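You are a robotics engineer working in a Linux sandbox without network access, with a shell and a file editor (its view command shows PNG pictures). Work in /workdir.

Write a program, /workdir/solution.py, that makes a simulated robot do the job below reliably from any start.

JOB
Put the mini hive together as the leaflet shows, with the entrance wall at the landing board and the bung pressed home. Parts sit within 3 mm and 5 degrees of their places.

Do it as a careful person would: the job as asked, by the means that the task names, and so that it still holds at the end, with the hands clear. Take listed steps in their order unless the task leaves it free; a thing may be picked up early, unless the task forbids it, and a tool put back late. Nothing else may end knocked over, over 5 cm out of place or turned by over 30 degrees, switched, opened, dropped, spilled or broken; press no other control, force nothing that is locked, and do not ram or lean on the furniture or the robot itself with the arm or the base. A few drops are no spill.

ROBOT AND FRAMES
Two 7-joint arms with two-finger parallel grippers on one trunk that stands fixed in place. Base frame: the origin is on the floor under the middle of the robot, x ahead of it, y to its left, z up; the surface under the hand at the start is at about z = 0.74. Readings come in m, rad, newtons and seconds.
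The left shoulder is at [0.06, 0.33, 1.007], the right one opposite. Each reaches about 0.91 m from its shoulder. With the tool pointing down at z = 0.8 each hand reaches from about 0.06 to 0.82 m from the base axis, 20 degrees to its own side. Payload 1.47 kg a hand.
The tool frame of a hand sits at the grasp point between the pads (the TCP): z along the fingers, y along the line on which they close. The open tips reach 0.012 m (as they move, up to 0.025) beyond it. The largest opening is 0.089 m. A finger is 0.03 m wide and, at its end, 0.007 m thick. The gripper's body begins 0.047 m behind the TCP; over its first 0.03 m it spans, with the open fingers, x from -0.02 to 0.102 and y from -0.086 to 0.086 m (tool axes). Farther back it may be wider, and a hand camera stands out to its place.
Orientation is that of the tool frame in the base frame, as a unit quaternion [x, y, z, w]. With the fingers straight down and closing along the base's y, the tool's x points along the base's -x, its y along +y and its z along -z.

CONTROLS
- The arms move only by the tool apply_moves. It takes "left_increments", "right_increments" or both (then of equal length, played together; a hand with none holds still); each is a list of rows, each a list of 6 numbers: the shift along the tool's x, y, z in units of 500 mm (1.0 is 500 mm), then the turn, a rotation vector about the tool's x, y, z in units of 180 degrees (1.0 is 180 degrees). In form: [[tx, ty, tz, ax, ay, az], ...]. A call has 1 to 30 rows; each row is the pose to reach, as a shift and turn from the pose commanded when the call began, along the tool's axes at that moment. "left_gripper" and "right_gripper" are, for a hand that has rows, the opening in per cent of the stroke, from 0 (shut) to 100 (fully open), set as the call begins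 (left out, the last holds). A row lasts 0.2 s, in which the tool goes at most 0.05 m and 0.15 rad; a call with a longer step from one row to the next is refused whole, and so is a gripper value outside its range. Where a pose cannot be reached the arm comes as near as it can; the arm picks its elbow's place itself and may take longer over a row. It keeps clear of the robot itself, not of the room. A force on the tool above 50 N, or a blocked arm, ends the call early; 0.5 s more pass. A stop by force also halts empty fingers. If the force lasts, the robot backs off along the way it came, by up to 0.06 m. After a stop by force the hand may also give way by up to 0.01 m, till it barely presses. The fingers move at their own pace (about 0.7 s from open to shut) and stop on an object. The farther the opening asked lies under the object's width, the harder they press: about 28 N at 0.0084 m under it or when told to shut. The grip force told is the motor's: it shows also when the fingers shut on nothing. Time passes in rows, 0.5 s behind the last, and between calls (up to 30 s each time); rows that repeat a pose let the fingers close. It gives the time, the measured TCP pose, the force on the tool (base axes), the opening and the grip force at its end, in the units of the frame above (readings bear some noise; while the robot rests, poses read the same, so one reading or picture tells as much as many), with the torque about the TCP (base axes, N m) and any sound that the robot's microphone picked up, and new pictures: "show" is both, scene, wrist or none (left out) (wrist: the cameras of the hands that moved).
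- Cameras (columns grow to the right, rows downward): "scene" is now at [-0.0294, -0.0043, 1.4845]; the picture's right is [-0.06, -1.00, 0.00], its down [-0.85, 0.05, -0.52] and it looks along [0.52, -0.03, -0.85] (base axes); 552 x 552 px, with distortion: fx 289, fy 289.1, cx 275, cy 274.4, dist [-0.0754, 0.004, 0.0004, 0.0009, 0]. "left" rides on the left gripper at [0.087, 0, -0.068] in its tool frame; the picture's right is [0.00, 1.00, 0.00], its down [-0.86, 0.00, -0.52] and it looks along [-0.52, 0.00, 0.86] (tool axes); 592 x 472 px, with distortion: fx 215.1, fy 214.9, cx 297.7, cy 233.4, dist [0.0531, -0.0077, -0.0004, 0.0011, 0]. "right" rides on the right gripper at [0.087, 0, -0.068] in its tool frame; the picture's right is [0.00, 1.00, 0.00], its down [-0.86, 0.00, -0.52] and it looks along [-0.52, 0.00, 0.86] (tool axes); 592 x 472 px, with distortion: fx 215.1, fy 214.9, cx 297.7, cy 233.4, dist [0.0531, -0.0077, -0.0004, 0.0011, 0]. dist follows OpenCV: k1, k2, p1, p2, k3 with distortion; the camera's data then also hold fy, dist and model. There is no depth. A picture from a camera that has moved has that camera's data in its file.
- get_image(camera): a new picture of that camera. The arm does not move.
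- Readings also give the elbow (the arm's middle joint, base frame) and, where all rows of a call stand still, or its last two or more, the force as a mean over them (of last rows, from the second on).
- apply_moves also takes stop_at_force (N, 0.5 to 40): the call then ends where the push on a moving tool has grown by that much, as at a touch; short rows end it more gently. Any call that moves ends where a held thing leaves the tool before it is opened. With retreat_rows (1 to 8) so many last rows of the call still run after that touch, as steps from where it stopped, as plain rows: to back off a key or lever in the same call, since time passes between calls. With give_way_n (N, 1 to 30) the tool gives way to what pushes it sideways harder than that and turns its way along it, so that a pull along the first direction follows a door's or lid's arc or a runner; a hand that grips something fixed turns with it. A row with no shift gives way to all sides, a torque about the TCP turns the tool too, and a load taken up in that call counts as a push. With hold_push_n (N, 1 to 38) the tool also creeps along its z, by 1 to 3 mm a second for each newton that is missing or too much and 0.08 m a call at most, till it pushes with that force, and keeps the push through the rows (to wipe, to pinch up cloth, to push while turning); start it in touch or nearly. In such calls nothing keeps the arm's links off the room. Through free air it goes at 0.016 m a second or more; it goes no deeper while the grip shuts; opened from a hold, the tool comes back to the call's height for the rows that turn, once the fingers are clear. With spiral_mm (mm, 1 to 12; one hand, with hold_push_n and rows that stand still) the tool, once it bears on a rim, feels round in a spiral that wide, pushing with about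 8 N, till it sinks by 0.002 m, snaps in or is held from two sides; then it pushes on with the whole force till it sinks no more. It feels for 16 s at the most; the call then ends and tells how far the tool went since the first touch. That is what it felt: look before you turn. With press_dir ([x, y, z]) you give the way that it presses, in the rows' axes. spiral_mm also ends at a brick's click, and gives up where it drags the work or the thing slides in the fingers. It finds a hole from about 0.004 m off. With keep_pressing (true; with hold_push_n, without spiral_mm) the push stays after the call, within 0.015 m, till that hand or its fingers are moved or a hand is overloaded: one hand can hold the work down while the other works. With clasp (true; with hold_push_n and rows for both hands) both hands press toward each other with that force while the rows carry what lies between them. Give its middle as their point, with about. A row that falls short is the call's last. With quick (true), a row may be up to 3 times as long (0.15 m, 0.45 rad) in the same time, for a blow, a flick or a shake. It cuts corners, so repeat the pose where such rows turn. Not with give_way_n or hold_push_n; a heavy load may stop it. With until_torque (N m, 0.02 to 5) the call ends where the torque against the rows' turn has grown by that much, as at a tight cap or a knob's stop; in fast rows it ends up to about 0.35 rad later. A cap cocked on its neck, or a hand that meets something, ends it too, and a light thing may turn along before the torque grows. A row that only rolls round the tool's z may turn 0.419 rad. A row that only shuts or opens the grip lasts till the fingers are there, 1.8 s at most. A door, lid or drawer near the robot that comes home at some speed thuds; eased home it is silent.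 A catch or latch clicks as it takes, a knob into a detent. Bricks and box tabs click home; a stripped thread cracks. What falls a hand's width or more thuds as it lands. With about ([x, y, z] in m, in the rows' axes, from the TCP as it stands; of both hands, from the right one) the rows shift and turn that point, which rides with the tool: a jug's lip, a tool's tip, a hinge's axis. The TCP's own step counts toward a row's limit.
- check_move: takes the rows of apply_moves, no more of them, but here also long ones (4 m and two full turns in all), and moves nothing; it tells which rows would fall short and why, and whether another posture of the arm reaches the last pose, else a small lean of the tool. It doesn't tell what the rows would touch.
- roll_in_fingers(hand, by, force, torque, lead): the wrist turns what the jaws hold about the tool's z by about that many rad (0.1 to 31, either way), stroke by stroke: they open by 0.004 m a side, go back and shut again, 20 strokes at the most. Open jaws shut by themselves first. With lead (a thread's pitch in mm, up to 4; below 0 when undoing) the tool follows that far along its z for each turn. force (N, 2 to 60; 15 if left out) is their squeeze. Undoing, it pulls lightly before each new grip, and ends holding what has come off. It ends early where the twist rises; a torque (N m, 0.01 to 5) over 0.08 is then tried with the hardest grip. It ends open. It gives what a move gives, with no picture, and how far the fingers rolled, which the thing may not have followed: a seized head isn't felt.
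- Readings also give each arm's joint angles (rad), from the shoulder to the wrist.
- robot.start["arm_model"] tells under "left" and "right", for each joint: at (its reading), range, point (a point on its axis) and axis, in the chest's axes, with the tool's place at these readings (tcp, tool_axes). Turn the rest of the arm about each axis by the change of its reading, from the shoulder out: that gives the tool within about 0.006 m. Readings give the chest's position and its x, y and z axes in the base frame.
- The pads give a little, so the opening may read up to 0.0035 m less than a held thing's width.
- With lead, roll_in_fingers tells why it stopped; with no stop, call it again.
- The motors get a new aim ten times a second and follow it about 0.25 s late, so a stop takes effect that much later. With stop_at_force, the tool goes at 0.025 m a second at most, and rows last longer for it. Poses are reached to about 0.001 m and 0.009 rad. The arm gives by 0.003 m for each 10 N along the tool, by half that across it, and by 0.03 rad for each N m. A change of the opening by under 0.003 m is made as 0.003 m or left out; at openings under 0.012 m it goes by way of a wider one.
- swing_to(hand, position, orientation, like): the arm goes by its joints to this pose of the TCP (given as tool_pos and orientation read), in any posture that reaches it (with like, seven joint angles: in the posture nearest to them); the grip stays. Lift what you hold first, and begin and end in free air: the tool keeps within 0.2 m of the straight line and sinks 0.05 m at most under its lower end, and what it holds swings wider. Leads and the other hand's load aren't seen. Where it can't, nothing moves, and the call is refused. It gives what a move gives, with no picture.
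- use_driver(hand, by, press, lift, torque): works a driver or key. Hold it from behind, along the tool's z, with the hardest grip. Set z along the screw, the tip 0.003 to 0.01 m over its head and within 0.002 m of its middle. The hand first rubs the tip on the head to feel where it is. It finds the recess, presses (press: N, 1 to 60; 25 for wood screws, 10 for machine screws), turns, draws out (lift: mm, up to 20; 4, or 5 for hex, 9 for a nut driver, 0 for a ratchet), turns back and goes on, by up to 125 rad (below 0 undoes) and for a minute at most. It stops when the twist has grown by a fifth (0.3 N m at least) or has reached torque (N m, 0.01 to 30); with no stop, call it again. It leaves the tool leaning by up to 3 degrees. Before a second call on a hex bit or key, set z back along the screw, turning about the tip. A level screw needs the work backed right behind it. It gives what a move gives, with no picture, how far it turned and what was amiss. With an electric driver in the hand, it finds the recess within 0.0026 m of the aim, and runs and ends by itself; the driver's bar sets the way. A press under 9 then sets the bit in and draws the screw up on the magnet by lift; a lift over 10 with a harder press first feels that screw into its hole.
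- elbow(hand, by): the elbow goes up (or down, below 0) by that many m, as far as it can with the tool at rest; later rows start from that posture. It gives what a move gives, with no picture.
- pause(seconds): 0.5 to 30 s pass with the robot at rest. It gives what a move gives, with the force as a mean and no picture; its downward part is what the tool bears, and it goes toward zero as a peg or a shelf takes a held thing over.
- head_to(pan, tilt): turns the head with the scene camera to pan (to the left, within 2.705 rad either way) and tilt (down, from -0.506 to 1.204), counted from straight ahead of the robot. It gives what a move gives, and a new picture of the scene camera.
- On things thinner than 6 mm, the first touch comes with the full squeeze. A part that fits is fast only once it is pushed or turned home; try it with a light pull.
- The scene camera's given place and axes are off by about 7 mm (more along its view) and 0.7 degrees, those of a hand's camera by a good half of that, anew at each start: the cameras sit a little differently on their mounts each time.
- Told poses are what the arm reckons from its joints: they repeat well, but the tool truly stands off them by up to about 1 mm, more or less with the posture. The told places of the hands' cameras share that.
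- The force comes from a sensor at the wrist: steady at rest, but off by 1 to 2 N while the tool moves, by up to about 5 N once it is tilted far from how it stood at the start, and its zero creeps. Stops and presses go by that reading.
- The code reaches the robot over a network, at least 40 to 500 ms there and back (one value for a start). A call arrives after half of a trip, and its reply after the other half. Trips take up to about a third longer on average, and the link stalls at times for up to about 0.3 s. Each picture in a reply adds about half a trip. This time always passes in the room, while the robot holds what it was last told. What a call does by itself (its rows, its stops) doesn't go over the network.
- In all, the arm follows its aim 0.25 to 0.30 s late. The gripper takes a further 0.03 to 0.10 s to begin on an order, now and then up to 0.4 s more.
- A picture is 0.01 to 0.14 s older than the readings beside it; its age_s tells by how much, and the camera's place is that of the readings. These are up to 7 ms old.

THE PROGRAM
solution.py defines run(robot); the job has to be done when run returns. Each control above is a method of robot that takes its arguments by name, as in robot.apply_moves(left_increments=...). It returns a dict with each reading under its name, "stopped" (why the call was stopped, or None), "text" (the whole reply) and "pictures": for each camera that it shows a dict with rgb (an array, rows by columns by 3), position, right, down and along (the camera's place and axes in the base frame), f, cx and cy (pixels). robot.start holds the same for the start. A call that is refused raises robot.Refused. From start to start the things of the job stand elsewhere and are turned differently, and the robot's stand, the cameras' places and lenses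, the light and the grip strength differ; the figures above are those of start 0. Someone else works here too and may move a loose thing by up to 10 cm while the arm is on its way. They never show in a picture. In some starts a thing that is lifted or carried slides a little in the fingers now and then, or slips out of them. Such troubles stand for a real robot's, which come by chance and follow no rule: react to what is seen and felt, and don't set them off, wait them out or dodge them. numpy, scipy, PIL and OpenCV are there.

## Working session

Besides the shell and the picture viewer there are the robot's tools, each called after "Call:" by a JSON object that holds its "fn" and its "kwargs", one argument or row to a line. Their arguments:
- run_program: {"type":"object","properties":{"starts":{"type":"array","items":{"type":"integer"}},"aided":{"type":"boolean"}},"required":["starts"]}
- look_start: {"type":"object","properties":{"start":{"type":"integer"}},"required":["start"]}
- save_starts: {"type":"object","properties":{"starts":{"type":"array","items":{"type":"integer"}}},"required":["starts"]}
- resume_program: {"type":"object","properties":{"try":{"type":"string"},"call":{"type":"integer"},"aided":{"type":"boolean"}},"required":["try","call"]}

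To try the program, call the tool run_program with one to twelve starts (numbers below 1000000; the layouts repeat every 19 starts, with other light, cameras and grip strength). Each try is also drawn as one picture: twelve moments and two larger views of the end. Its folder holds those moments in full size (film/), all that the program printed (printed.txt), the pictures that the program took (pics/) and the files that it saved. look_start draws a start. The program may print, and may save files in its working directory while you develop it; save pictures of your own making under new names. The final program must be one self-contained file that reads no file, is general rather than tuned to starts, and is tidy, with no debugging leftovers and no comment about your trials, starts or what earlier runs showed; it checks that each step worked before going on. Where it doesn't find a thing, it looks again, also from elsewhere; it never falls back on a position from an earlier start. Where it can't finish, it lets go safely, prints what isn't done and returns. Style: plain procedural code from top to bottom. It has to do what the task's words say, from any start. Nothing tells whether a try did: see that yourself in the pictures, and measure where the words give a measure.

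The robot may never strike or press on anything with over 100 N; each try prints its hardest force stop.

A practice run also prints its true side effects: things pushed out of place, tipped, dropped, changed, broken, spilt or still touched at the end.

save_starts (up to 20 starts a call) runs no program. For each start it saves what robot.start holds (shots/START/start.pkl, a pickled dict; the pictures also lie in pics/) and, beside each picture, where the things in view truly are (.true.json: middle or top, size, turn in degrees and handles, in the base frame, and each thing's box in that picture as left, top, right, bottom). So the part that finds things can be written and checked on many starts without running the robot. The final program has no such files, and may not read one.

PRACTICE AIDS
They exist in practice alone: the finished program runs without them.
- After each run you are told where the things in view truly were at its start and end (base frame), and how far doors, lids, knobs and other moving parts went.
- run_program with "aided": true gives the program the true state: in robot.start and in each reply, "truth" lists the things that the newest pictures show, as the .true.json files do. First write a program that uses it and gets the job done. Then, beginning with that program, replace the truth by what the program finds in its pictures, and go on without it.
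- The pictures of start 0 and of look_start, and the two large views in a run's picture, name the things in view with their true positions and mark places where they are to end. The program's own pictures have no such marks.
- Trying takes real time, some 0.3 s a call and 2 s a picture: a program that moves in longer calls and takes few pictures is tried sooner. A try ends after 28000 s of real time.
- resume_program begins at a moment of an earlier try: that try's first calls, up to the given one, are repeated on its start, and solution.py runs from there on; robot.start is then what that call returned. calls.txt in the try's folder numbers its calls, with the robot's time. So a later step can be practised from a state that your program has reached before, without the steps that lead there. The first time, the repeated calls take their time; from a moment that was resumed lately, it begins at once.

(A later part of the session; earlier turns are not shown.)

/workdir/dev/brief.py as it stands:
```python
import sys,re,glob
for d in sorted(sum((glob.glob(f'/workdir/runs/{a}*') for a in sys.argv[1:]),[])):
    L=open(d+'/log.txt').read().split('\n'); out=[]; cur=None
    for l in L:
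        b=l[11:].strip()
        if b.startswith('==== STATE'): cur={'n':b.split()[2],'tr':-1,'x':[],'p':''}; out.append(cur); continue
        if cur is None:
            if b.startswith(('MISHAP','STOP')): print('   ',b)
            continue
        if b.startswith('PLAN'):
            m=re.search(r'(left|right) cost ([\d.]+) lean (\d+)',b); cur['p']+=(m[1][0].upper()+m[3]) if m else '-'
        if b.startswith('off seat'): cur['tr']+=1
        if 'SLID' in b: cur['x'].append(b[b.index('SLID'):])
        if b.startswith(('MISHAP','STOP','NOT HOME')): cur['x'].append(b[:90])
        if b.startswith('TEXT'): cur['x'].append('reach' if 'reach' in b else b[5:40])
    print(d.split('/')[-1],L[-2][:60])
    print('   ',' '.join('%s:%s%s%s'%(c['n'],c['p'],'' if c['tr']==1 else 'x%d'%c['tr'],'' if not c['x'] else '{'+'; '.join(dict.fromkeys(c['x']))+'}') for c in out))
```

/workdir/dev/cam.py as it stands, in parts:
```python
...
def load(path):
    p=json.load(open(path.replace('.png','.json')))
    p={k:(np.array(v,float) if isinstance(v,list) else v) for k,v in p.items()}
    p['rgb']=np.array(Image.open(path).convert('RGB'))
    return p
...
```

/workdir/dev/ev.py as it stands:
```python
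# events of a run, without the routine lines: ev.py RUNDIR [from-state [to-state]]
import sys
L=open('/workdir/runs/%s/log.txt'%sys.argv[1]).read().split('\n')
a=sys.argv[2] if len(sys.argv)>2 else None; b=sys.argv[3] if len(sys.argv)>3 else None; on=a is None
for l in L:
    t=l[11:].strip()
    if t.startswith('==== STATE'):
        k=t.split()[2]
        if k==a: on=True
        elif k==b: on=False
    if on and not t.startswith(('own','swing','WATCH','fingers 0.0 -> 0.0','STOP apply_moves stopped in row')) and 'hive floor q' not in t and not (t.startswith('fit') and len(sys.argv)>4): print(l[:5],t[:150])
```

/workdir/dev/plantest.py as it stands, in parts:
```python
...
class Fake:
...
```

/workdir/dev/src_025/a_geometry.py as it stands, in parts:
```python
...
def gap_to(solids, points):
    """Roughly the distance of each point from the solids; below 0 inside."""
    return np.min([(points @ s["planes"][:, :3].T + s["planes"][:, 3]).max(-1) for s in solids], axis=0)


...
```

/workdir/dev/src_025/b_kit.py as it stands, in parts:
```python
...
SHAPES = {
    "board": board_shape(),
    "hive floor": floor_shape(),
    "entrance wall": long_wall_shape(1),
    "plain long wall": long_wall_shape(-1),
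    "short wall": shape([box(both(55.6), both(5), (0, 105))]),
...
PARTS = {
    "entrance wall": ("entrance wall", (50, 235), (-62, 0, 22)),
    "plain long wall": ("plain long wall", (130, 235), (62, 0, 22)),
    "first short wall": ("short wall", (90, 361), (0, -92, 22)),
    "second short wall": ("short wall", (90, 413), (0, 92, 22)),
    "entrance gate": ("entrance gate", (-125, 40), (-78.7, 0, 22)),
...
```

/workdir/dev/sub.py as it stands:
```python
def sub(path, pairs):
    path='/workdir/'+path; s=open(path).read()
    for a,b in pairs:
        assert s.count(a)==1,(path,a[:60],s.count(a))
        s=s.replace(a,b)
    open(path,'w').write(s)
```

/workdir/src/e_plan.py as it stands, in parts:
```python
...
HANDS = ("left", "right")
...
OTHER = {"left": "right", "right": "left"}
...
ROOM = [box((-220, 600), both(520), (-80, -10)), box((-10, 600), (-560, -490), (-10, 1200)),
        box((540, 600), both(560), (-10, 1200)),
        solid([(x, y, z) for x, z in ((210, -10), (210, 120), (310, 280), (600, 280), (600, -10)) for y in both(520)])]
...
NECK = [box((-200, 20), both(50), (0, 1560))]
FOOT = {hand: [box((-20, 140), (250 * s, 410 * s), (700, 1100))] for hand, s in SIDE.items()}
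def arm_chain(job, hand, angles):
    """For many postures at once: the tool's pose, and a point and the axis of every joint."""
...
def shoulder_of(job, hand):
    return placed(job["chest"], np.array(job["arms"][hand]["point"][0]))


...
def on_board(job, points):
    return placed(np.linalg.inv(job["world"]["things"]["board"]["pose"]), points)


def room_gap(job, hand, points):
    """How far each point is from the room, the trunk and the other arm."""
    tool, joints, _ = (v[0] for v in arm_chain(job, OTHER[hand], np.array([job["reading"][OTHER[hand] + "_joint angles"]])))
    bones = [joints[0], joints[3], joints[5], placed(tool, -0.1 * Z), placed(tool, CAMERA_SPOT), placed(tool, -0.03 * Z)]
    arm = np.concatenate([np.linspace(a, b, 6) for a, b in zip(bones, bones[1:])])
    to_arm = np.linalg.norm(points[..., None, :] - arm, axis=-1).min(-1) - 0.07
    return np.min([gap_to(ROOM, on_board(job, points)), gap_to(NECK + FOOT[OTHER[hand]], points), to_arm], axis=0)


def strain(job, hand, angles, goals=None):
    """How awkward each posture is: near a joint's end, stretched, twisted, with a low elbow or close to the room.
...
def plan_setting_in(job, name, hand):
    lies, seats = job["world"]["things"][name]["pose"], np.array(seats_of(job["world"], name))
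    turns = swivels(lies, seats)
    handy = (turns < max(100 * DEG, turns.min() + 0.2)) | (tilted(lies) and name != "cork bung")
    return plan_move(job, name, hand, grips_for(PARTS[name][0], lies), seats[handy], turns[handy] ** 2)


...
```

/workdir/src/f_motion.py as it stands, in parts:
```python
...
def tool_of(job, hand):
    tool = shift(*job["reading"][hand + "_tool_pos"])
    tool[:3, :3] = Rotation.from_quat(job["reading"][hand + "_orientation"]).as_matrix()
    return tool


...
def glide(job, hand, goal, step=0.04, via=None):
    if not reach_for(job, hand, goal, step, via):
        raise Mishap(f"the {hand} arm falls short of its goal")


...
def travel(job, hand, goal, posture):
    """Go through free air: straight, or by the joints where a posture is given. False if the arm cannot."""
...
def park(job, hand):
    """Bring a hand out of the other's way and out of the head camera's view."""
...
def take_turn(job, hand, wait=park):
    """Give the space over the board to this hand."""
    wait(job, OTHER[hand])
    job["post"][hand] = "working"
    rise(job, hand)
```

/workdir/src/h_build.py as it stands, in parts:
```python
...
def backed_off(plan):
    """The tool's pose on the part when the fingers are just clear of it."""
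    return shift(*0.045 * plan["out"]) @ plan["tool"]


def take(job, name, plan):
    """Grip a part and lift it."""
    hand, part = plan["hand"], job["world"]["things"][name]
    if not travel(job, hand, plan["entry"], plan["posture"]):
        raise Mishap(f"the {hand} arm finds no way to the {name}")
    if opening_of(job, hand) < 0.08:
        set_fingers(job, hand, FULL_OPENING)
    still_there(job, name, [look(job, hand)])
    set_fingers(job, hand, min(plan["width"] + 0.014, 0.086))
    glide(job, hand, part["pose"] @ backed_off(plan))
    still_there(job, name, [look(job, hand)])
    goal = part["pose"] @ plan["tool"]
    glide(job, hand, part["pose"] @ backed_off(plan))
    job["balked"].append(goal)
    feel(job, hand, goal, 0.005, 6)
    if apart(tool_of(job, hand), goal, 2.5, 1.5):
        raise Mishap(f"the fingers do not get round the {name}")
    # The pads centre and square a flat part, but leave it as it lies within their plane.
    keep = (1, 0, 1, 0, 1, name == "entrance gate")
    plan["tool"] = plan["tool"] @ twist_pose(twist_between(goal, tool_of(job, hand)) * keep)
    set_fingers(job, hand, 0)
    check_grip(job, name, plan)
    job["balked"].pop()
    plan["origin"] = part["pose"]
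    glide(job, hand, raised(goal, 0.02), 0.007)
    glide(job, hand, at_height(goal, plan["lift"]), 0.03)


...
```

Call:
{"fn": "run_program", "kwargs": {
  "starts": [60,69,70,71,72,73,74,75,76,79,86,90],
  "aided": true
}}

```text
start 60: the program ran to its end; ended at 728 s after 494 calls; force stops 0; side effects: none; picture: runs/027_start60/film.png
truly, at the start (base frame, m): entrance wall middle [0.474, 0.035, 0.802], turned -90.0 degrees; short wall middle [0.51, 0.213, 0.802], turned -90.0 degrees; plain long wall middle [0.546, 0.035, 0.802], turned 90.0 degrees; short wall middle [0.51, 0.161, 0.802], turned -90.0 degrees; wax frame middle [0.325, 0.205, 0.797], turned -90.0 degrees; wax frame middle [0.325, 0.149, 0.797], turned -90.0 degrees; wax frame middle [0.325, 0.093, 0.797], turned -90.0 degrees; wax frame middle [0.325, 0.037, 0.797], turned -90.0 degrees; frame feeder middle [0.325, -0.019, 0.797], turned -90.0 degrees; entrance gate middle [0.295, -0.16, 0.77], turned -90.0 degrees; crown board middle [0.323, -0.49, 0.761], turned -90.0 degrees; hive roof middle [0.51, -0.49, 0.791], turned -90.0 degrees; cork bung middle [0.331, -0.301, 0.759], turned -108.0 degrees; hive floor middle [0.471, -0.2, 0.813], turned -90.0 degrees; mini hive work board middle [0.42, -0.2, 0.753], turned -90.0 degrees; little blue t-shirt middle [0.736, 0.183, 0.775], its own corners (two of the hem, then the upper outer ends) [[0.661, 0.185, 0.742], [0.727, 0.19, 0.741], [0.789, 0.092, 0.741], [0.678, 0.265, 0.741]], the middle of its top edge [0.826, 0.16, 0.742], 21% lying open
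truly, at the end (base frame, m): entrance wall middle [0.433, -0.201, 0.824], turned -90.0 degrees; short wall middle [0.491, -0.108, 0.824], turned -90.0 degrees; short wall middle [0.492, -0.292, 0.824], turned -90.0 degrees; entrance gate middle [0.412, -0.201, 0.792], turned -90.0 degrees; hive roof middle [0.49, -0.2, 0.906], turned -90.0 degrees
Starting over: the left hand was stopped in row 5 (left hand): the held thing left the tool; the commanded pose is now the measured one.
The hive is built.

start 69: the program ran to its end; ended at 914 s after 534 calls; force stops 0; side effects: none; picture: runs/027_start69/film.png
truly, at the start (base frame, m): entrance wall middle [0.524, 0.035, 0.802], turned -90.0 degrees; short wall middle [0.56, 0.213, 0.802], turned -90.0 degrees; plain long wall middle [0.596, 0.035, 0.802], turned 90.0 degrees; short wall middle [0.56, 0.161, 0.802], turned -90.0 degrees; wax frame middle [0.375, 0.205, 0.797], turned -90.0 degrees; wax frame middle [0.375, 0.149, 0.797], turned -90.0 degrees; wax frame middle [0.375, 0.093, 0.797], turned -90.0 degrees; wax frame middle [0.375, 0.037, 0.797], turned -90.0 degrees; frame feeder middle [0.375, -0.019, 0.797], turned -90.0 degrees; entrance gate middle [0.345, -0.16, 0.77], turned -90.0 degrees; crown board middle [0.335, -0.462, 0.761], turned 94.0 degrees; hive roof middle [0.56, -0.49, 0.791], turned -90.0 degrees; cork bung middle [0.383, -0.315, 0.759], turned 144.0 degrees; hive floor middle [0.521, -0.2, 0.813], turned -90.0 degrees; mini hive work board middle [0.47, -0.2, 0.753], turned -90.0 degrees; mini hive leaflet middle [0.827, -0.351, 0.873], turned -78.0 degrees
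truly, at the end (base frame, m): entrance wall middle [0.483, -0.199, 0.824], turned -90.0 degrees; short wall middle [0.54, -0.107, 0.824], turned -90.0 degrees; short wall middle [0.542, -0.291, 0.824], turned -90.0 degrees; entrance gate middle [0.461, -0.2, 0.792], turned -90.0 degrees; hive roof middle [0.541, -0.199, 0.906], turned -90.0 degrees
Starting over: the right hand was stopped in row 4 (right hand): the held thing left the tool; the commanded pose is now the measured one.
The hive is built.

start 70: the program ran to its end; ended at 828 s after 506 calls; force stops 0; side effects: none; picture: runs/027_start70/film.png
truly, at the start (base frame, m): entrance wall middle [0.474, 0.035, 0.802], turned -90.0 degrees; short wall middle [0.51, 0.213, 0.802], turned -90.0 degrees; plain long wall middle [0.546, 0.035, 0.802], turned 90.0 degrees; short wall middle [0.51, 0.161, 0.802], turned -90.0 degrees; wax frame middle [0.325, 0.205, 0.797], turned -90.0 degrees; wax frame middle [0.325, 0.149, 0.797], turned -90.0 degrees; wax frame middle [0.325, 0.093, 0.797], turned -90.0 degrees; wax frame middle [0.325, 0.037, 0.797], turned -90.0 degrees; frame feeder middle [0.325, -0.019, 0.797], turned -90.0 degrees; entrance gate middle [0.295, -0.16, 0.77], turned -90.0 degrees; crown board middle [0.323, -0.49, 0.761], turned -90.0 degrees; hive roof middle [0.51, -0.49, 0.791], turned -90.0 degrees; cork bung middle [0.25, -0.283, 0.759], turned 81.0 degrees; hive floor middle [0.471, -0.2, 0.813], turned -90.0 degrees; mini hive work board middle [0.42, -0.2, 0.753], turned -90.0 degrees; little blue t-shirt middle [0.736, 0.183, 0.775], its own corners (two of the hem, then the upper outer ends) [[0.661, 0.185, 0.742], [0.727, 0.19, 0.741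], [0.789, 0.092, 0.741], [0.678, 0.265, 0.741]], the middle of its top edge [0.826, 0.16, 0.742], 21% lying open
truly, at the end (base frame, m): entrance wall middle [0.433, -0.199, 0.824], turned -90.0 degrees; short wall middle [0.491, -0.107, 0.824], turned -90.0 degrees; short wall middle [0.491, -0.292, 0.824], turned -90.0 degrees; entrance gate middle [0.411, -0.2, 0.792], turned -90.0 degrees; hive roof middle [0.49, -0.199, 0.906], turned -90.0 degrees
Starting over: the left hand was stopped in row 3 (left hand): the held thing left the tool; the commanded pose is now the measured one.
Starting over: the hive roof is not where it was.
The hive is built.

start 71: the program ran to its end; ended at 881 s after 513 calls; force stops 0; side effects: none; picture: runs/027_start71/film.png
truly, at the start (base frame, m): entrance wall middle [0.674, 0.135, 0.802], turned -90.0 degrees; short wall middle [0.71, 0.313, 0.802], turned -90.0 degrees; plain long wall middle [0.746, 0.135, 0.802], turned 90.0 degrees; short wall middle [0.71, 0.261, 0.802], turned -90.0 degrees; wax frame middle [0.525, 0.305, 0.797], turned -90.0 degrees; wax frame middle [0.525, 0.249, 0.797], turned -90.0 degrees; wax frame middle [0.525, 0.193, 0.797], turned -90.0 degrees; wax frame middle [0.525, 0.137, 0.797], turned -90.0 degrees; frame feeder middle [0.525, 0.081, 0.797], turned -90.0 degrees; entrance gate middle [0.495, -0.06, 0.77], turned -90.0 degrees; crown board middle [0.523, -0.39, 0.761], turned -90.0 degrees; hive roof middle [0.71, -0.39, 0.791], turned -90.0 degrees; cork bung middle [0.515, -0.251, 0.759], turned 162.0 degrees; mini hive work board middle [0.62, -0.1, 0.753], turned -90.0 degrees; hive floor middle [0.671, -0.1, 0.813], turned -90.0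 degrees
truly, at the end (base frame, m): entrance wall middle [0.632, -0.099, 0.824], turned -90.0 degrees; short wall middle [0.69, -0.008, 0.824], turned -90.0 degrees; short wall middle [0.691, -0.192, 0.824], turned -90.0 degrees; entrance gate middle [0.612, -0.099, 0.792], turned -90.0 degrees; hive roof middle [0.69, -0.098, 0.906], turned -90.0 degrees
Starting over: the left hand was stopped in row 5 (left hand): the held thing left the tool; the commanded pose is now the measured one.
Starting over: the left hand was stopped in row 5 (left hand): the held thing left the tool; the commanded pose is now the measured one.
Starting over: the right hand was stopped in row 1 (right hand): the held thing left the tool; the commanded pose is now the measured one.
The hive is built.

start 72: the program ran to its end; ended at 768 s after 431 calls; force stops 0; side effects: none; picture: runs/027_start72/film.png
truly, at the start (base frame, m): entrance wall middle [0.524, 0.085, 0.802], turned -90.0 degrees; short wall middle [0.56, 0.263, 0.802], turned -90.0 degrees; plain long wall middle [0.596, 0.085, 0.802], turned 90.0 degrees; short wall middle [0.56, 0.211, 0.802], turned -90.0 degrees; wax frame middle [0.375, 0.255, 0.797], turned -90.0 degrees; wax frame middle [0.375, 0.199, 0.797], turned -90.0 degrees; wax frame middle [0.375, 0.143, 0.797], turned -90.0 degrees; wax frame middle [0.375, 0.087, 0.797], turned -90.0 degrees; frame feeder middle [0.375, 0.031, 0.797], turned -90.0 degrees; entrance gate middle [0.345, -0.11, 0.77], turned -90.0 degrees; crown board middle [0.373, -0.44, 0.761], turned -90.0 degrees; hive roof middle [0.56, -0.44, 0.791], turned -90.0 degrees; cork bung middle [0.381, -0.207, 0.759], turned -155.0 degrees; hive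 floor middle [0.521, -0.15, 0.813], turned -90.0 degrees; mini hive work board middle [0.47, -0.15, 0.753], turned -90.0 degrees
truly, at the end (base frame, m): entrance wall middle [0.482, -0.151, 0.824], turned -90.0 degrees; short wall middle [0.54, -0.058, 0.824], turned -90.0 degrees; short wall middle [0.54, -0.242, 0.824], turned -90.0 degrees; entrance gate middle [0.461, -0.151, 0.792], turned -90.0 degrees; hive roof middle [0.539, -0.15, 0.906], turned -90.0 degrees
The hive is built.

start 73: the program ran to its end; ended at 671 s after 468 calls; force stops 0; side effects: none; picture: runs/027_start73/film.png
truly, at the start (base frame, m): entrance wall middle [0.574, 0.085, 0.802], turned -90.0 degrees; short wall middle [0.61, 0.263, 0.802], turned -90.0 degrees; plain long wall middle [0.646, 0.085, 0.802], turned 90.0 degrees; short wall middle [0.61, 0.211, 0.802], turned -90.0 degrees; wax frame middle [0.425, 0.255, 0.797], turned -90.0 degrees; wax frame middle [0.425, 0.199, 0.797], turned -90.0 degrees; wax frame middle [0.425, 0.143, 0.797], turned -90.0 degrees; wax frame middle [0.425, 0.087, 0.797], turned -90.0 degrees; frame feeder middle [0.425, 0.031, 0.797], turned -90.0 degrees; entrance gate middle [0.395, -0.11, 0.77], turned -90.0 degrees; crown board middle [0.423, -0.44, 0.761], turned -90.0 degrees; hive roof middle [0.61, -0.44, 0.791], turned -90.0 degrees; cork bung middle [0.33, -0.223, 0.754], turned 38.0 degrees; mini hive work board middle [0.52, -0.15, 0.753], turned -90.0 degrees; hive floor middle [0.571, -0.15, 0.813], turned -90.0 degrees
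truly, at the end (base frame, m): entrance wall middle [0.532, -0.15, 0.824], turned -90.0 degrees; short wall middle [0.589, -0.059, 0.824], turned -90.0 degrees; short wall middle [0.591, -0.242, 0.824], turned -90.0 degrees; entrance gate middle [0.511, -0.151, 0.792], turned -90.0 degrees; hive roof middle [0.59, -0.149, 0.906], turned -90.0 degrees
Starting over: the left hand was stopped in row 1 (left hand): the held thing left the tool; the commanded pose is now the measured one.
The hive is built.

start 74: the program ran to its end; ended at 728 s after 502 calls; force stops 0; side effects: none; picture: runs/027_start74/film.png
truly, at the start (base frame, m): entrance wall middle [0.524, 0.085, 0.802], turned -90.0 degrees; short wall middle [0.56, 0.263, 0.802], turned -90.0 degrees; plain long wall middle [0.596, 0.085, 0.802], turned 90.0 degrees; short wall middle [0.56, 0.211, 0.802], turned -90.0 degrees; wax frame middle [0.375, 0.255, 0.797], turned -90.0 degrees; wax frame middle [0.375, 0.199, 0.797], turned -90.0 degrees; wax frame middle [0.375, 0.143, 0.797], turned -90.0 degrees; wax frame middle [0.375, 0.087, 0.797], turned -90.0 degrees; frame feeder middle [0.375, 0.031, 0.797], turned -90.0 degrees; entrance gate middle [0.345, -0.11, 0.77], turned -90.0 degrees; crown board middle [0.373, -0.44, 0.761], turned -90.0 degrees; hive roof middle [0.56, -0.44, 0.791], turned -90.0 degrees; cork bung middle [0.376, -0.25, 0.759], turned 149.0 degrees; hive floor middle [0.521, -0.15, 0.813], turned -90.0 degrees; mini hive work board middle [0.47, -0.15, 0.753], turned -90.0 degrees
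truly, at the end (base frame, m): entrance wall middle [0.483, -0.149, 0.824], turned -90.0 degrees; short wall middle [0.541, -0.058, 0.824], turned -90.0 degrees; short wall middle [0.541, -0.241, 0.824], turned -90.0 degrees; entrance gate middle [0.462, -0.15, 0.792], turned -90.0 degrees; hive roof middle [0.541, -0.15, 0.906], turned -90.0 degrees
The hive is built.

start 75: the program ran to its end; ended at 953 s after 476 calls; force stops 0; side effects: none; picture: runs/027_start75/film.png
truly, at the start (base frame, m): entrance wall middle [0.624, 0.135, 0.802], turned -90.0 degrees; short wall middle [0.66, 0.313, 0.802], turned -90.0 degrees; plain long wall middle [0.696, 0.135, 0.802], turned 90.0 degrees; short wall middle [0.66, 0.261, 0.802], turned -90.0 degrees; wax frame middle [0.475, 0.305, 0.797], turned -90.0 degrees; wax frame middle [0.475, 0.249, 0.797], turned -90.0 degrees; wax frame middle [0.475, 0.193, 0.797], turned -90.0 degrees; wax frame middle [0.475, 0.137, 0.797], turned -90.0 degrees; frame feeder middle [0.475, 0.081, 0.797], turned -90.0 degrees; entrance gate middle [0.445, -0.06, 0.77], turned -90.0 degrees; crown board middle [0.473, -0.39, 0.761], turned -90.0 degrees; hive roof middle [0.66, -0.39, 0.791], turned -90.0 degrees; cork bung middle [0.396, -0.172, 0.759], turned -172.0 degrees; mini hive work board middle [0.57, -0.1, 0.753], turned -90.0 degrees; hive floor middle [0.621, -0.1, 0.813], turned -90.0 degrees
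truly, at the end (base frame, m): entrance wall middle [0.582, -0.099, 0.824], turned -90.0 degrees; short wall middle [0.64, -0.008, 0.824], turned -90.0 degrees; short wall middle [0.641, -0.191, 0.824], turned -90.0 degrees; entrance gate middle [0.561, -0.1, 0.792], turned -90.0 degrees; hive roof middle [0.641, -0.099, 0.906], turned -90.0 degrees
Starting over: the left hand was stopped in row 4 (left hand): the held thing left the tool; the commanded pose is now the measured one.
Starting over: the frame feeder is not where it was.
The hive is built.

start 76: the program ran to its end; ended at 857 s after 502 calls; force stops 0; side effects: none; picture: runs/027_start76/film.png
truly, at the start (base frame, m): entrance wall middle [0.474, 0.185, 0.802], turned -90.0 degrees; short wall middle [0.51, 0.363, 0.802], turned -90.0 degrees; plain long wall middle [0.546, 0.185, 0.802], turned 90.0 degrees; short wall middle [0.51, 0.311, 0.802], turned -90.0 degrees; wax frame middle [0.325, 0.355, 0.797], turned -90.0 degrees; wax frame middle [0.325, 0.299, 0.797], turned -90.0 degrees; wax frame middle [0.325, 0.243, 0.797], turned -90.0 degrees; wax frame middle [0.325, 0.187, 0.797], turned -90.0 degrees; frame feeder middle [0.325, 0.131, 0.797], turned -90.0 degrees; entrance gate middle [0.295, -0.01, 0.77], turned -90.0 degrees; crown board middle [0.295, -0.324, 0.761], turned 95.0 degrees; hive roof middle [0.51, -0.34, 0.791], turned -90.0 degrees; cork bung middle [0.233, -0.179, 0.756], turned 111.0 degrees; hive floor middle [0.471, -0.05, 0.813], turned -90.0 degrees; mini hive work board middle [0.42, -0.05, 0.753], turned -90.0 degrees; little blue t-shirt middle [0.736, 0.333, 0.775], its own corners (two of the hem, then the upper outer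 ends) [[0.661, 0.334, 0.742], [0.727, 0.34, 0.741], [0.789, 0.241, 0.741], [0.678, 0.415, 0.741]], the middle of its top edge [0.826, 0.31, 0.742], 21% lying open
truly, at the end (base frame, m): entrance wall middle [0.433, -0.049, 0.824], turned -90.0 degrees; short wall middle [0.491, -0.141, 0.824], turned -90.0 degrees; wax frame middle [0.49, -0.048, 0.827], turned -90.0 degrees; entrance gate middle [0.412, -0.05, 0.792], turned -90.0 degrees; crown board middle [0.491, -0.049, 0.888], turned 90.0 degrees; hive roof middle [0.51, -0.34, 0.791], turned -90.0 degrees; cork bung middle [0.232, -0.179, 0.756], turned 112.0 degrees
Starting over: the left hand was stopped in row 5 (left hand): the held thing left the tool; the commanded pose is now the measured one.
Starting over: the left arm falls short of its goal.
Starting over: the left arm finds no way to the cork bung.
Starting over: the left arm finds no way to the cork bung.
Starting over: the left arm finds no way to the cork bung.
Starting over: the left arm finds no way to the cork bung.
Starting over: the left arm finds no way to the cork bung.
Starting over: the left arm finds no way to the cork bung.
Starting over: the left arm finds no way to the cork bung.
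Stopped: the cork bung could not be put in. Not put in: cork bung, hive roof.

start 79: the program ran to its end; ended at 739 s after 488 calls; force stops 0; side effects: none; picture: runs/027_start79/film.png
truly, at the start (base frame, m): entrance wall middle [0.474, 0.035, 0.802], turned -90.0 degrees; short wall middle [0.51, 0.213, 0.802], turned -90.0 degrees; plain long wall middle [0.546, 0.035, 0.802], turned 90.0 degrees; short wall middle [0.51, 0.161, 0.802], turned -90.0 degrees; wax frame middle [0.325, 0.205, 0.797], turned -90.0 degrees; wax frame middle [0.325, 0.149, 0.797], turned -90.0 degrees; wax frame middle [0.325, 0.093, 0.797], turned -90.0 degrees; wax frame middle [0.325, 0.037, 0.797], turned -90.0 degrees; frame feeder middle [0.325, -0.019, 0.797], turned -90.0 degrees; entrance gate middle [0.295, -0.16, 0.77], turned -90.0 degrees; crown board middle [0.323, -0.49, 0.761], turned -90.0 degrees; hive roof middle [0.51, -0.49, 0.791], turned -90.0 degrees; cork bung middle [0.331, -0.301, 0.759], turned -108.0 degrees; hive floor middle [0.471, -0.2, 0.813], turned -90.0 degrees; mini hive work board middle [0.42, -0.2, 0.753], turned -90.0 degrees; little blue t-shirt middle [0.736, 0.183, 0.775], its own corners (two of the hem, then the upper outer ends) [[0.661, 0.185, 0.742], [0.727, 0.19, 0.741], [0.789, 0.092, 0.741], [0.678, 0.265, 0.741]], the middle of its top edge [0.826, 0.16, 0.742], 21% lying open
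truly, at the end (base frame, m): entrance wall middle [0.433, -0.2, 0.824], turned -90.0 degrees; short wall middle [0.491, -0.109, 0.824], turned -90.0 degrees; short wall middle [0.491, -0.293, 0.824], turned -90.0 degrees; entrance gate middle [0.412, -0.201, 0.792], turned -90.0 degrees; hive roof middle [0.491, -0.2, 0.906], turned -90.0 degrees
Starting over: the left hand was stopped in row 11 (left hand): the held thing left the tool; the commanded pose is now the measured one.
The hive is built.

start 86: the program ran to its end; ended at 690 s after 468 calls; force stops 0; side effects: none; picture: runs/027_start86/film.png
truly, at the start (base frame, m): entrance wall middle [0.624, 0.035, 0.802], turned -90.0 degrees; short wall middle [0.66, 0.213, 0.802], turned -90.0 degrees; plain long wall middle [0.696, 0.035, 0.802], turned 90.0 degrees; short wall middle [0.66, 0.161, 0.802], turned -90.0 degrees; wax frame middle [0.475, 0.205, 0.797], turned -90.0 degrees; wax frame middle [0.475, 0.149, 0.797], turned -90.0 degrees; wax frame middle [0.475, 0.093, 0.797], turned -90.0 degrees; wax frame middle [0.475, 0.037, 0.797], turned -90.0 degrees; frame feeder middle [0.475, -0.019, 0.797], turned -90.0 degrees; entrance gate middle [0.445, -0.16, 0.77], turned -90.0 degrees; crown board middle [0.473, -0.49, 0.761], turned -90.0 degrees; hive roof middle [0.66, -0.49, 0.791], turned -90.0 degrees; cork bung middle [0.377, -0.304, 0.754], turned -169.0 degrees; mini hive work board middle [0.57, -0.2, 0.753], turned -90.0 degrees; hive floor middle [0.621, -0.2, 0.813], turned -90.0 degrees
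truly, at the end (base frame, m): entrance wall middle [0.583, -0.199, 0.824], turned -90.0 degrees; short wall middle [0.641, -0.107, 0.824], turned -90.0 degrees; short wall middle [0.641, -0.291, 0.824], turned -90.0 degrees; entrance gate middle [0.561, -0.2, 0.792], turned -90.0 degrees; hive roof middle [0.64, -0.199, 0.906], turned -90.0 degrees
The hive is built.

start 90: the program ran to its end; ended at 727 s after 471 calls; force stops 0; side effects: none; picture: runs/027_start90/film.png
truly, at the start (base frame, m): entrance wall middle [0.674, 0.135, 0.802], turned -90.0 degrees; short wall middle [0.71, 0.313, 0.802], turned -90.0 degrees; plain long wall middle [0.746, 0.135, 0.802], turned 90.0 degrees; short wall middle [0.71, 0.261, 0.802], turned -90.0 degrees; wax frame middle [0.525, 0.305, 0.797], turned -90.0 degrees; wax frame middle [0.525, 0.249, 0.797], turned -90.0 degrees; wax frame middle [0.525, 0.193, 0.797], turned -90.0 degrees; wax frame middle [0.525, 0.137, 0.797], turned -90.0 degrees; frame feeder middle [0.525, 0.081, 0.797], turned -90.0 degrees; entrance gate middle [0.495, -0.06, 0.77], turned -90.0 degrees; crown board middle [0.523, -0.39, 0.761], turned -90.0 degrees; hive roof middle [0.71, -0.39, 0.791], turned -90.0 degrees; cork bung middle [0.515, -0.251, 0.759], turned 162.0 degrees; mini hive work board middle [0.62, -0.1, 0.753], turned -90.0 degrees; hive floor middle [0.671, -0.1, 0.813], turned -90.0 degrees
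truly, at the end (base frame, m): entrance wall middle [0.632, -0.099, 0.824], turned -90.0 degrees; short wall middle [0.69, -0.007, 0.824], turned -90.0 degrees; short wall middle [0.691, -0.191, 0.824], turned -90.0 degrees; entrance gate middle [0.611, -0.099, 0.792], turned -90.0 degrees; hive roof middle [0.69, -0.098, 0.906], turned -90.0 degrees
Starting over: the right hand was stopped in row 5 (right hand): the held thing left the tool; the commanded pose is now the measured one.
The hive is built.
```

```bash
cd /workdir; python3 dev/brief.py 027 | sed 's/STOP apply_moves stopped in row [0-9]* ([a-z]* hand): the held thing left the tool; the commanded; MISHAP the [a-z]* hand was stopped in row \([0-9]*\)[^;}]*\(; the comm[a-z ]*\)\?/SLIP\1/g' | cut -c1-300; python3 dev/acc.py 027; python3 dev/ev.py 027_start76 11 x | cut -c1-200 | head -40
```

```text
027_start60  494   728 real 1063 s, cpu 74 s
    0:L0L12{SLIP5; the c} 1:L24 2:L34 3:L0{SLID [0.3 -0.2 -18.4 | -0.01 -0.03 0.05]} 4:L22x5 5:L0 6:L12{SLID [2.1 -0.3 -1.2 | -0.03 -3.96 0.03]} 7:L12 8:L24 9:L34 10:R0 11:R14{heard: snap} 12:R0
027_start69  534   914 real 1202 s, cpu 81 s
    0:L12 1:L34 2:L43{SLID [3.3 0.1 -5.3 | -0.09 0.86 0.03]} 3:L12 4:L22 5:L12 6:L12{SLID [-3.2 -0.4 -2.4 | 0.14 3.95 0.05]} 7:L24 8:L34 9:L43 10:R0R0L12x5 11:R0{heard: snap} 12:R0R0{STOP apply_moves stopped in row 4 (right hand): the held thing left the tool; the commande; MISHAP the right hand was
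027_start70  506   828 real 1116 s, cpu 75 s
    0:L0 1:L24 2:L43 3:L0 4:L22 5:L0 6:L12 7:L12 8:L24 9:L34L24{SLIP3; the c} 10:R0L0x3 11:R28{heard: snap} 12:R0R0{MISHAP the hive roof is not where it was; SLID [-0.4 -0.2 -6.2 | 0.19 0.07 -0.06]}
027_start71  513   881 real 1159 s, cpu 81 s
    0:L24{SLID [6.4 0.1 -15.8 | -0.11 0.01 0.18]} 1:L58-L58 2:L43 3:L12 4:L22 5:L24L24{STOP apply_moves stopped in row 5 (left hand): the held thing left the tool; the commanded; heard: thud; MISHAP the left hand was stopped in row 5 (left hand): the held thing left the tool; the c; SLID [1.6 -0.1 -
027_start72  431   768 real 1050 s, cpu 66 s
    0:L0 1:L24 2:L34{SLID [-1.7 0.1 0.8 | -0.12 -0.16 0.04]} 3:L0 4:L22 5:L0 6:L12 7:L12 8:L24 9:L24 10:R0 11:R14{heard: snap} 12:R0
027_start73  468   671 real 983 s, cpu 74 s
    0:L12x3{SLID [0.7 -0.3 -21.6 | -0.10 4.60 0.35]} 1:L34 2:L43 3:L12 4:L22 5:L12 6:L12 7:L24{SLID [5.2 -0.2 -6.9 | -0.07 -3.29 0.06]} 8:L24 9:L34L34{SLIP1; the c} 10:R0 11:R7{heard: snap} 12:R0
027_start74  502   728 real 1066 s, cpu 72 s
    0:L0x5 1:L24 2:L34{SLID [-2.2 -0.6 1.1 | -0.09 -0.09 0.05]} 3:L0x2 4:L22x2 5:L0 6:L12 7:L12 8:L24 9:L24 10:R0 11:R0{heard: snap} 12:R0
027_start75  476   953 real 1237 s, cpu 81 s
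    0:L12x2 1:L43 2:L34x2{SLID [0.5 -1.1 -5.0 | -0.12 0.69 0.15]} 3:L12 4:L22x2{SLID [-1.9 -0.8 -1.2 | 0.20 2.02 -0.06]} 5:L12 6:L12 7:L24L24{SLIP4; the c} 8:L24 9:L34L34{MISHAP the frame feeder is not where it was} 10:R0 11:R0{heard: snap} 12:R0
027_start76  502   857 real 1147 s, cpu 142 s
    0:L0 1:L0 2:L0 3:L0 4:L22L3R3L3R3{SLIP5; the c; NOT HOME entrance gate [-13.2 1.2 38.1 | -0.15 0.08 0.43]} 5:L12{SLID [-3.0 0.1 -2.5 | -0.49 7.55 -0.11]} 6:L12 7:L12 8:L0 9:L0 10:R12 11:-L27R3L25R3L25R4L24R3L25R4L24R4L24R3L25x-1{reach; MISHAP the left arm falls short of its goal; STOP refused sw
027_start79  488   739 real 1056 s, cpu 91 s
    0:L0x2{SLID [1.5 -0.2 -5.7 | -0.16 -0.85 -0.00]} 1:L24{SLID [5.7 -0.3 -14.2 | -0.05 0.23 -0.16]} 2:L34 3:L0L25{STOP apply_moves stopped in row 11 (left hand): the held thing left the tool; the commande; heard: thud; MISHAP the left hand was stopped in row 11 (left hand): the held thing left the 
027_start86  468   690 real 995 s, cpu 73 s
    0:L34 1:L58R34 2:-R34 3:L24 4:L22 5:L24{SLID [0.8 -0.3 0.7 | 0.01 -0.24 -0.02]} 6:L34 7:L43 8:L43x3 9:L58R0 10:R0 11:R14{heard: snap} 12:R0
027_start90  471   727 real 996 s, cpu 74 s
    0:L24 1:L58-L58 2:L43 3:L12 4:L16 5:L24 6:L24 7:L34 8:L34 9:L43{SLID [1.0 -0.3 -4.5 | -0.16 3.79 -0.01]} 10:R0R0{STOP apply_moves stopped in row 5 (right hand): the held thing left the tool; the commande; heard: thud; MISHAP the right hand was stopped in row 5 (right hand): the held thing left t
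027_start60 13 board[0.9 1.  0.5] bung[0.9 1.  0.5] roof[-1.1  1.   0. ] worst 1.6
027_start69 13 board[-1.1  2.   0.5] bung[-1.1  2.   0.5] roof[-0.1  1.   0. ] worst 2.3
027_start70 13 board[-2.1  0.   0.5] bung[-2.1  0.   0.5] roof[-1.1  1.   0. ] worst 2.2
027_start71 13 board[0.9 0.  0.5] bung[0.9 0.  0.5] roof[-1.1  1.   0. ] worst 2.2
027_start72 13 board[ 0.9 -1.   0.5] bung[ 0.9 -1.   0.5] roof[-1.1  0.   0. ] worst 1.4
027_start73 13 board[-2.1  1.   0.5] bung[-2.1  1.   0.5] roof[-0.1  1.   0. ] worst 2.4
027_start74 13 board[-2.1 -1.   0.5] bung[-2.1 -1.   0.5] roof[-0.1  0.   0. ] worst 2.4
027_start75 13 board[0.9 1.  0.5] bung[0.9 1.  0.5] roof[0.9 0.  0. ] worst 1.4
027_start76 11 board[0.9 1.  0.5] worst 2.2
027_start79 13 board[0.9 1.  0.5] bung[0.9 1.  0.5] roof[-0.1  1.   0. ] worst 1.4
027_start86 13 board[0.9 0.  0.5] bung[0.9 0.  0.5] roof[-0.1  0.   0. ] worst 1.4
027_start90 13 board[0.9 0.  0.5] bung[0.9 0.  0.5] roof[-0.1  1.   0. ] worst 1.4
entrance wall    12 mean [-0.   0.3  0.   0.   0. ] sd [0.5 0.6 0.  0.  0. ] max [1.1 1.  0.  0.  0. ]
plain long wall  12 mean [-0.2  0.7  0.   0.   0. ] sd [0.3 0.5 0.  0.  0. ] max [1.1 1.  0.  0.  0. ]
short wall       24 mean [0.1 0.2 0.  0.  0. ] sd [0.7 0.7 0.  0.  0. ] max [1.1 1.  0.  0.  0. ]
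entrance gate    12 mean [-0.1 -0.3  0.5  0.   0. ] sd [0.5 0.5 0.  0.  0. ] max [1.  1.  0.5 0.  0. ]
wax frame        48 mean [-0.   0.7  0.5  0.1  0. ] sd [0.6 0.8 0.  0.3 0. ] max [1.1 2.  0.5 1.  0. ]
frame feeder     12 mean [ 0.1 -0.1  0.5  0.1  0. ] sd [0.9 0.5 0.  0.3 0. ] max [2.1 1.  0.5 1.  0. ]
crown board      12 mean [-0.   0.4  0.5  0.   0. ] sd [1.3 0.9 0.  0.  0. ] max [2.1 2.  0.5 0.  0. ]
cork bung        11 mean [-0.1  0.4  0.5 14.5  0. ] sd [ 1.3  0.9  0.  54.4  0. ] max [ 2.1  2.   0.5 81.   0. ]
hive roof        11 mean [-0.4  0.6  0.   0.   0. ] sd [0.6 0.5 0.  0.  0. ] max [1.1 1.  0.  0.  0. ]
 383  ==== STATE 11 cork bung
 383  PLAN cork bung right None
 384  PLAN cork bung left cost 8.9 lean 27 x [-0.9 -0.  -0.5] tcp [-3. -0. 36.]
 387  fit#164 cork bung q0.82 n60 [0.7 0.1 -0.4 | 0.05 -1.10 -0.01]
 388  fingers 50.0 -> 49.5 F [-0.2, -1.4, 0.8]
 389  TEXT left hand out of reach, approached as far as the arm can: row 4 (row 4: the arm would meet the other arm; short by 0.02 m and 0.0 rad)
 390  TEXT left hand out of reach, approached as far as the arm can: row 1 (row 1: the arm would meet the other arm; short by 0.02 m and 0.0 rad)
 390  MISHAP the left arm falls short of its goal
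 391  fingers 54.0 -> 53.5 F [-0.6, -1.2, 1.2]
 401  search#165 cork bung q0.75 n114 [ 239.1 -178.4  749.3] yaw 179.9 tilt 49.9 1.0s
 401  bungtilt#166 cork bung q0.77 n109 [ 232.1 -178.4  755.6] yaw -179.9 tilt 53.0 1.3s TRUE cork bung [ 0.1  0.6 -0.4] 53
 403  PLAN cork bung right cost 20.5 lean 3 x [-1.  -0.   0.1] tcp [-15.  -0.  34.]
 404  PLAN cork bung left cost 8.5 lean 25 x [-0.9 -0.  -0.4] tcp [-3. -0. 36.]
 405  STOP refused swing_to it found no way there; nothing moved
 405  MISHAP the left arm finds no way to the cork bung
 406  fingers 40.5 -> 39.9 F [0.4, -0.3, 0.4]
 415  search#167 cork bung q0.68 n116 [ 231.6 -176.5  744.8] yaw -135.2 tilt 10.2 2.8s
 415  bungtilt#168 cork bung q0.76 n109 [ 232.2 -178.2  755.3] yaw -179.9 tilt 53.1 2.3s TRUE cork bung [ 0.2  0.8 -0.7] 53
 417  PLAN cork bung right cost 20.4 lean 3 x [-1.  -0.   0.1] tcp [-15.  -0.  34.]
 418  PLAN cork bung left cost 8.5 lean 25 x [-0.9 -0.  -0.4] tcp [-3. -0. 36.]
 419  STOP refused swing_to it found no way there; nothing moved
 419  MISHAP the left arm finds no way to the cork bung
 420  fingers 40.5 -> 39.9 F [0.2, -0.6, 0.9]
 429  search#169 cork bung q0.76 n114 [ 238.8 -178.8  749.1] yaw -179.8 tilt 49.7 1.1s
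 429  bungtilt#170 cork bung q0.77 n109 [ 231.8 -178.6  755.4] yaw -179.9 tilt 52.4 2.6s TRUE cork bung [-0.2  0.4 -0.6] 53
 431  PLAN cork bung right cost 20.4 lean 4 x [-1.  -0.   0.1] tcp [-15.  -0.  34.]
 432  PLAN cork bung left cost 8.4 lean 24 x [-0.9 -0.  -0.4] tcp [-3. -0. 36.]
 433  STOP refused swing_to it found no way there; nothing moved
 433  MISHAP the left arm finds no way to the cork bung
 434  fingers 40.5 -> 39.9 F [0.3, -0.6, 1.2]
 443  search#171 cork bung q0.68 n117 [ 233.3 -178.9  744.3] yaw 179.1 tilt 14.6 1.0s
 443  bungtilt#172 cork bung q0.77 n110 [ 232.1 -178.4  755.2] yaw -179.9 tilt 52.7 2.7s TRUE cork bung [ 0.1  0.6 -0.8] 53
 445  PLAN cork bung right cost 20.5 lean 3 x [-1.  -0.   0.1] tcp [-15.  -0.  34.]
 446  PLAN cork bung left cost 8.5 lean 25 x [-0.9 -0.  -0.4] tcp [-3. -0. 36.]
 447  STOP refused swing_to it found no way there; nothing moved
 447  MISHAP the left arm finds no way to the cork bung
 448  fingers 40.5 -> 39.9 F [0.2, -0.4, 0.9]
 457  search#173 cork bung q0.70 n117 [ 232.3 -178.9  745.1] yaw 179.1 tilt 12.3 1.1s
 457  bungtilt#174 cork bung q0.78 n110 [ 231.9 -178.6  755.3] yaw -179.9 tilt 52.3 2.3s TRUE cork bung [-0.1  0.4 -0.7] 53
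 459  PLAN cork bung right cost 20.3 lean 4 x [-1.  -0.   0.1] tcp [-15.  -0.  34.]
```

```bash
cd /workdir/dev; export OMP_NUM_THREADS=1 OPENBLAS_NUM_THREADS=1; cat > selfc.py <<'EOF'
from plantest import *
for run in sys.argv[1:]:
    st=pickle.load(open(f'/workdir/runs/{run}/state_11.pkl','rb')); S=st['start']
    job={'arms':st['arms'],'chest':st['chest'],'reading':S,'post':dict.fromkeys(HANDS),'snapped':False,'swings':0,'done':st['done'],'balked':[]}
    job['world']={'mount':st['mount'],'things':{n:{'shape':SHAPES[PARTS[n][0] if n in PARTS else n],'pose':p} for n,p in st['poses'].items()}}
    job['robot']=Fake(job); job['aim']={h:tool_of(job,h) for h in HANDS}
    take_turn(job,'right'); park(job,'left'); print(run,'shoulders',shoulder_of(job,'left'),shoulder_of(job,'right'))
    take_turn(job,'left'); p=plan_setting_in(job,'cork bung','left'); travel(job,'left',p['entry'],p['posture']); lies=job['world']['things']['cork bung']['pose']
    _,rp,_=arm_chain(job,'right',np.array([job['reading']['right_joint angles']])); print(' right joints',rp[0].round(2).tolist())
    for lab,T in (('entry',p['entry']),('back',lies@backed_off(p)),('grip',lies@p['tool'])):
        glide(job,'left',T); q=np.array([job['reading']['left_joint angles']]); tools,pts,ax=arm_chain(job,'left',q)
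        body=np.stack([tools[:, :3] @ (x, 0, z, 1) for x, z in ((0.09, -0.08), (0, -0.1), (0, -0.17), (0, -0.25))], 1)
        print(' ',lab,'elbow',pts[0,3],'wrist',pts[0,5],'cam',body[0,0],'gaps body',room_gap(job,'left',body)[0],'wrist',room_gap(job,'left',pts[:,[3,5]])[0],'strain',strain(job,'left',q,T[None]))
EOF
python3 selfc.py 027_start76 026_start57; grep -n "swing" ../runs/027_start76/log.txt | sed -n '1,200p' | awk '$2>370 && $2<420'
```

```text
027_start76 shoulders [0.06 0.33 1.01] [ 0.06 -0.33  1.01]
 right joints [[0.06, -0.33, 1.01], [0.06, -0.33, 1.01], [-0.2, -0.4, 1.13], [-0.17, -0.42, 1.18], [0.14, -0.47, 1.33], [0.14, -0.47, 1.33], [0.22, -0.47, 1.23]]
  entry elbow [0.11 0.24 1.29] wrist [ 0.11 -0.1   1.2 ] cam [ 0.09 -0.18  1.  ] gaps body [0.07 0.07 0.07 0.09] wrist [0.19 0.09] strain [1.32]
  back elbow [0.15 0.18 1.25] wrist [ 0.13 -0.11  1.06] cam [ 0.09 -0.18  0.85] gaps body [0.07 0.07 0.07 0.07] wrist [0.13 0.11] strain [0.46]
  grip elbow [0.16 0.16 1.23] wrist [ 0.14 -0.12  1.01] cam [ 0.09 -0.18  0.8 ] gaps body [0.07 0.07 0.07 0.07] wrist [0.14 0.12] strain [0.3]
026_start57 shoulders [0.06 0.33 1.01] [ 0.06 -0.33  1.01]
 right joints [[0.06, -0.33, 1.01], [0.06, -0.33, 1.01], [-0.19, -0.37, 1.15], [-0.17, -0.39, 1.19], [0.15, -0.46, 1.33], [0.15, -0.46, 1.33], [0.22, -0.47, 1.23]]
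  entry elbow [0.1  0.24 1.29] wrist [ 0.11 -0.1   1.2 ] cam [ 0.1  -0.17  1.  ] gaps body [0.08 0.07 0.07 0.09] wrist [0.19 0.09] strain [1.35]
  back elbow [0.15 0.18 1.25] wrist [ 0.13 -0.11  1.05] cam [ 0.1  -0.17  0.85] gaps body [0.08 0.07 0.07 0.08] wrist [0.13 0.11] strain [0.45]
  grip elbow [0.16 0.16 1.23] wrist [ 0.14 -0.11  1.01] cam [ 0.1  -0.17  0.8 ] gaps body [0.08 0.07 0.07 0.08] wrist [0.14 0.12] strain [0.3]
363: 385   608    swing left
370: 394   620    swing left
371: 396   626    swing right
372: 400   634    swing right
378: 405   644    STOP refused swing_to it found no way there; nothing moved
381: 410   657    swing right
382: 414   664    swing right
388: 419   675    STOP refused swing_to it found no way there; nothing moved
```

```bash
cd /workdir; cat > /tmp/p9.py <<'EOF'
import sys; sys.path.insert(0,'/workdir/dev')
from sub import sub
sub('src/e_plan.py',[
('''    return np.min([gap_to(ROOM, on_board(job, points)), gap_to(NECK + FOOT[OTHER[hand]], points), to_arm], axis=0)
''','''    to_foot = gap_to(FOOT[OTHER[hand]], points) - 0.05 * (points[..., 2] < 1)
    return np.min([gap_to(ROOM, on_board(job, points)), gap_to(NECK, points), to_arm, to_foot], axis=0)
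'''),
])
sub('src/h_build.py',[
('''    hand, part = plan["hand"], job["world"]["things"][name]
    if not travel(''','''    hand, part = plan["hand"], job["world"]["things"][name]
    job["balked"].append(part["pose"] @ plan["tool"])
    if not travel('''),
('''    job["balked"].append(goal)
''',''),
('''    """Grip a part and lift it."""''','''    """Grip a part and lift it. A grip that is not reached stays noted, so that the next plan differs."""'''),
])
EOF
python3 /tmp/p9.py; cd dev; export OMP_NUM_THREADS=1 OPENBLAS_NUM_THREADS=1; cat > bplan.py <<'EOF'
from plantest import *
import re
def jobof(run,k):
    st=pickle.load(open(f'/workdir/runs/{run}/state_{k}.pkl','rb')); S=st['start']
    job={'arms':st['arms'],'chest':st['chest'],'reading':S,'post':dict.fromkeys(HANDS),'snapped':False,'swings':0,'done':st['done'],'balked':[]}
    job['world']={'mount':st['mount'],'things':{n:{'shape':SHAPES[PARTS[n][0] if n in PARTS else n],'pose':p} for n,p in st['poses'].items()}}
    job['robot']=Fake(job); job['aim']={h:tool_of(job,h) for h in HANDS}; return job
if __name__=='__main__':
  for run in sys.argv[1:]:
    job=jobof(run,11); lies=job['world']['things']['cork bung']['pose']; out='%s %s tilt %.0f:'%(run[4:],(lies[:3,3]*1e3).round(),np.degrees(np.arccos(lies[2,2])))
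    for h in HANDS:
        take_turn(job,h); p=plan_setting_in(job,'cork bung',h)
        if p: T=lies@p['tool']; out+=' | %s c%.0f z%s x%s'%(h,p['cost'],T[:3,2].round(1),T[:3,0].round(1))
        else: out+=' | %s None'%h
    print(out)
EOF
python3 bplan.py 027_start76 026_start57 015_start19 014_start0 026_start58 027_start70 026_start66 026_start63 2>&1 | cut -c1-200
```

```text
start76 [ 240. -178.  751.] tilt 55: | left None | right None
start57 [ 242. -179.  750.] tilt 56: | left None | right None
start19 [ 241. -178.  749.] tilt 56: | left None | right None
start0 [ 233. -179.  745.] tilt 12: | left c6 z[-0.3  0.1 -1. ] x[ 0.9 -0.2 -0.3] | right c7 z[-0.3  0.1 -1. ] x[-0.9  0.2  0.3]
start58 [ 268. -287.  751.] tilt 0: | left c6 z[-0.2 -0.2 -1. ] x[ 0.7  0.7 -0.2] | right c5 z[-0.3 -0.3 -0.9] x[ 0.6  0.6 -0.5]
start70 [ 250. -283.  749.] tilt 0: | left c6 z[-0.2 -0.2 -1. ] x[ 0.7  0.7 -0.2] | right c5 z[-0.5 -0.  -0.9] x[ 0.9 -0.  -0.5]
start66 [ 276. -277.  741.] tilt 6: | left c5 z[-0.2 -0.3 -0.9] x[-0.7 -0.6  0.4] | right c5 z[-0.4  0.  -0.9] x[ 0.9 -0.  -0.4]
start63 [ 288. -343.  752.] tilt 0: | left c7 z[-0.3 -0.3 -0.9] x[ 0.6  0.6 -0.5] | right c4 z[-0.2  0.2 -1. ] x[-0.7  0.7  0.2]
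```

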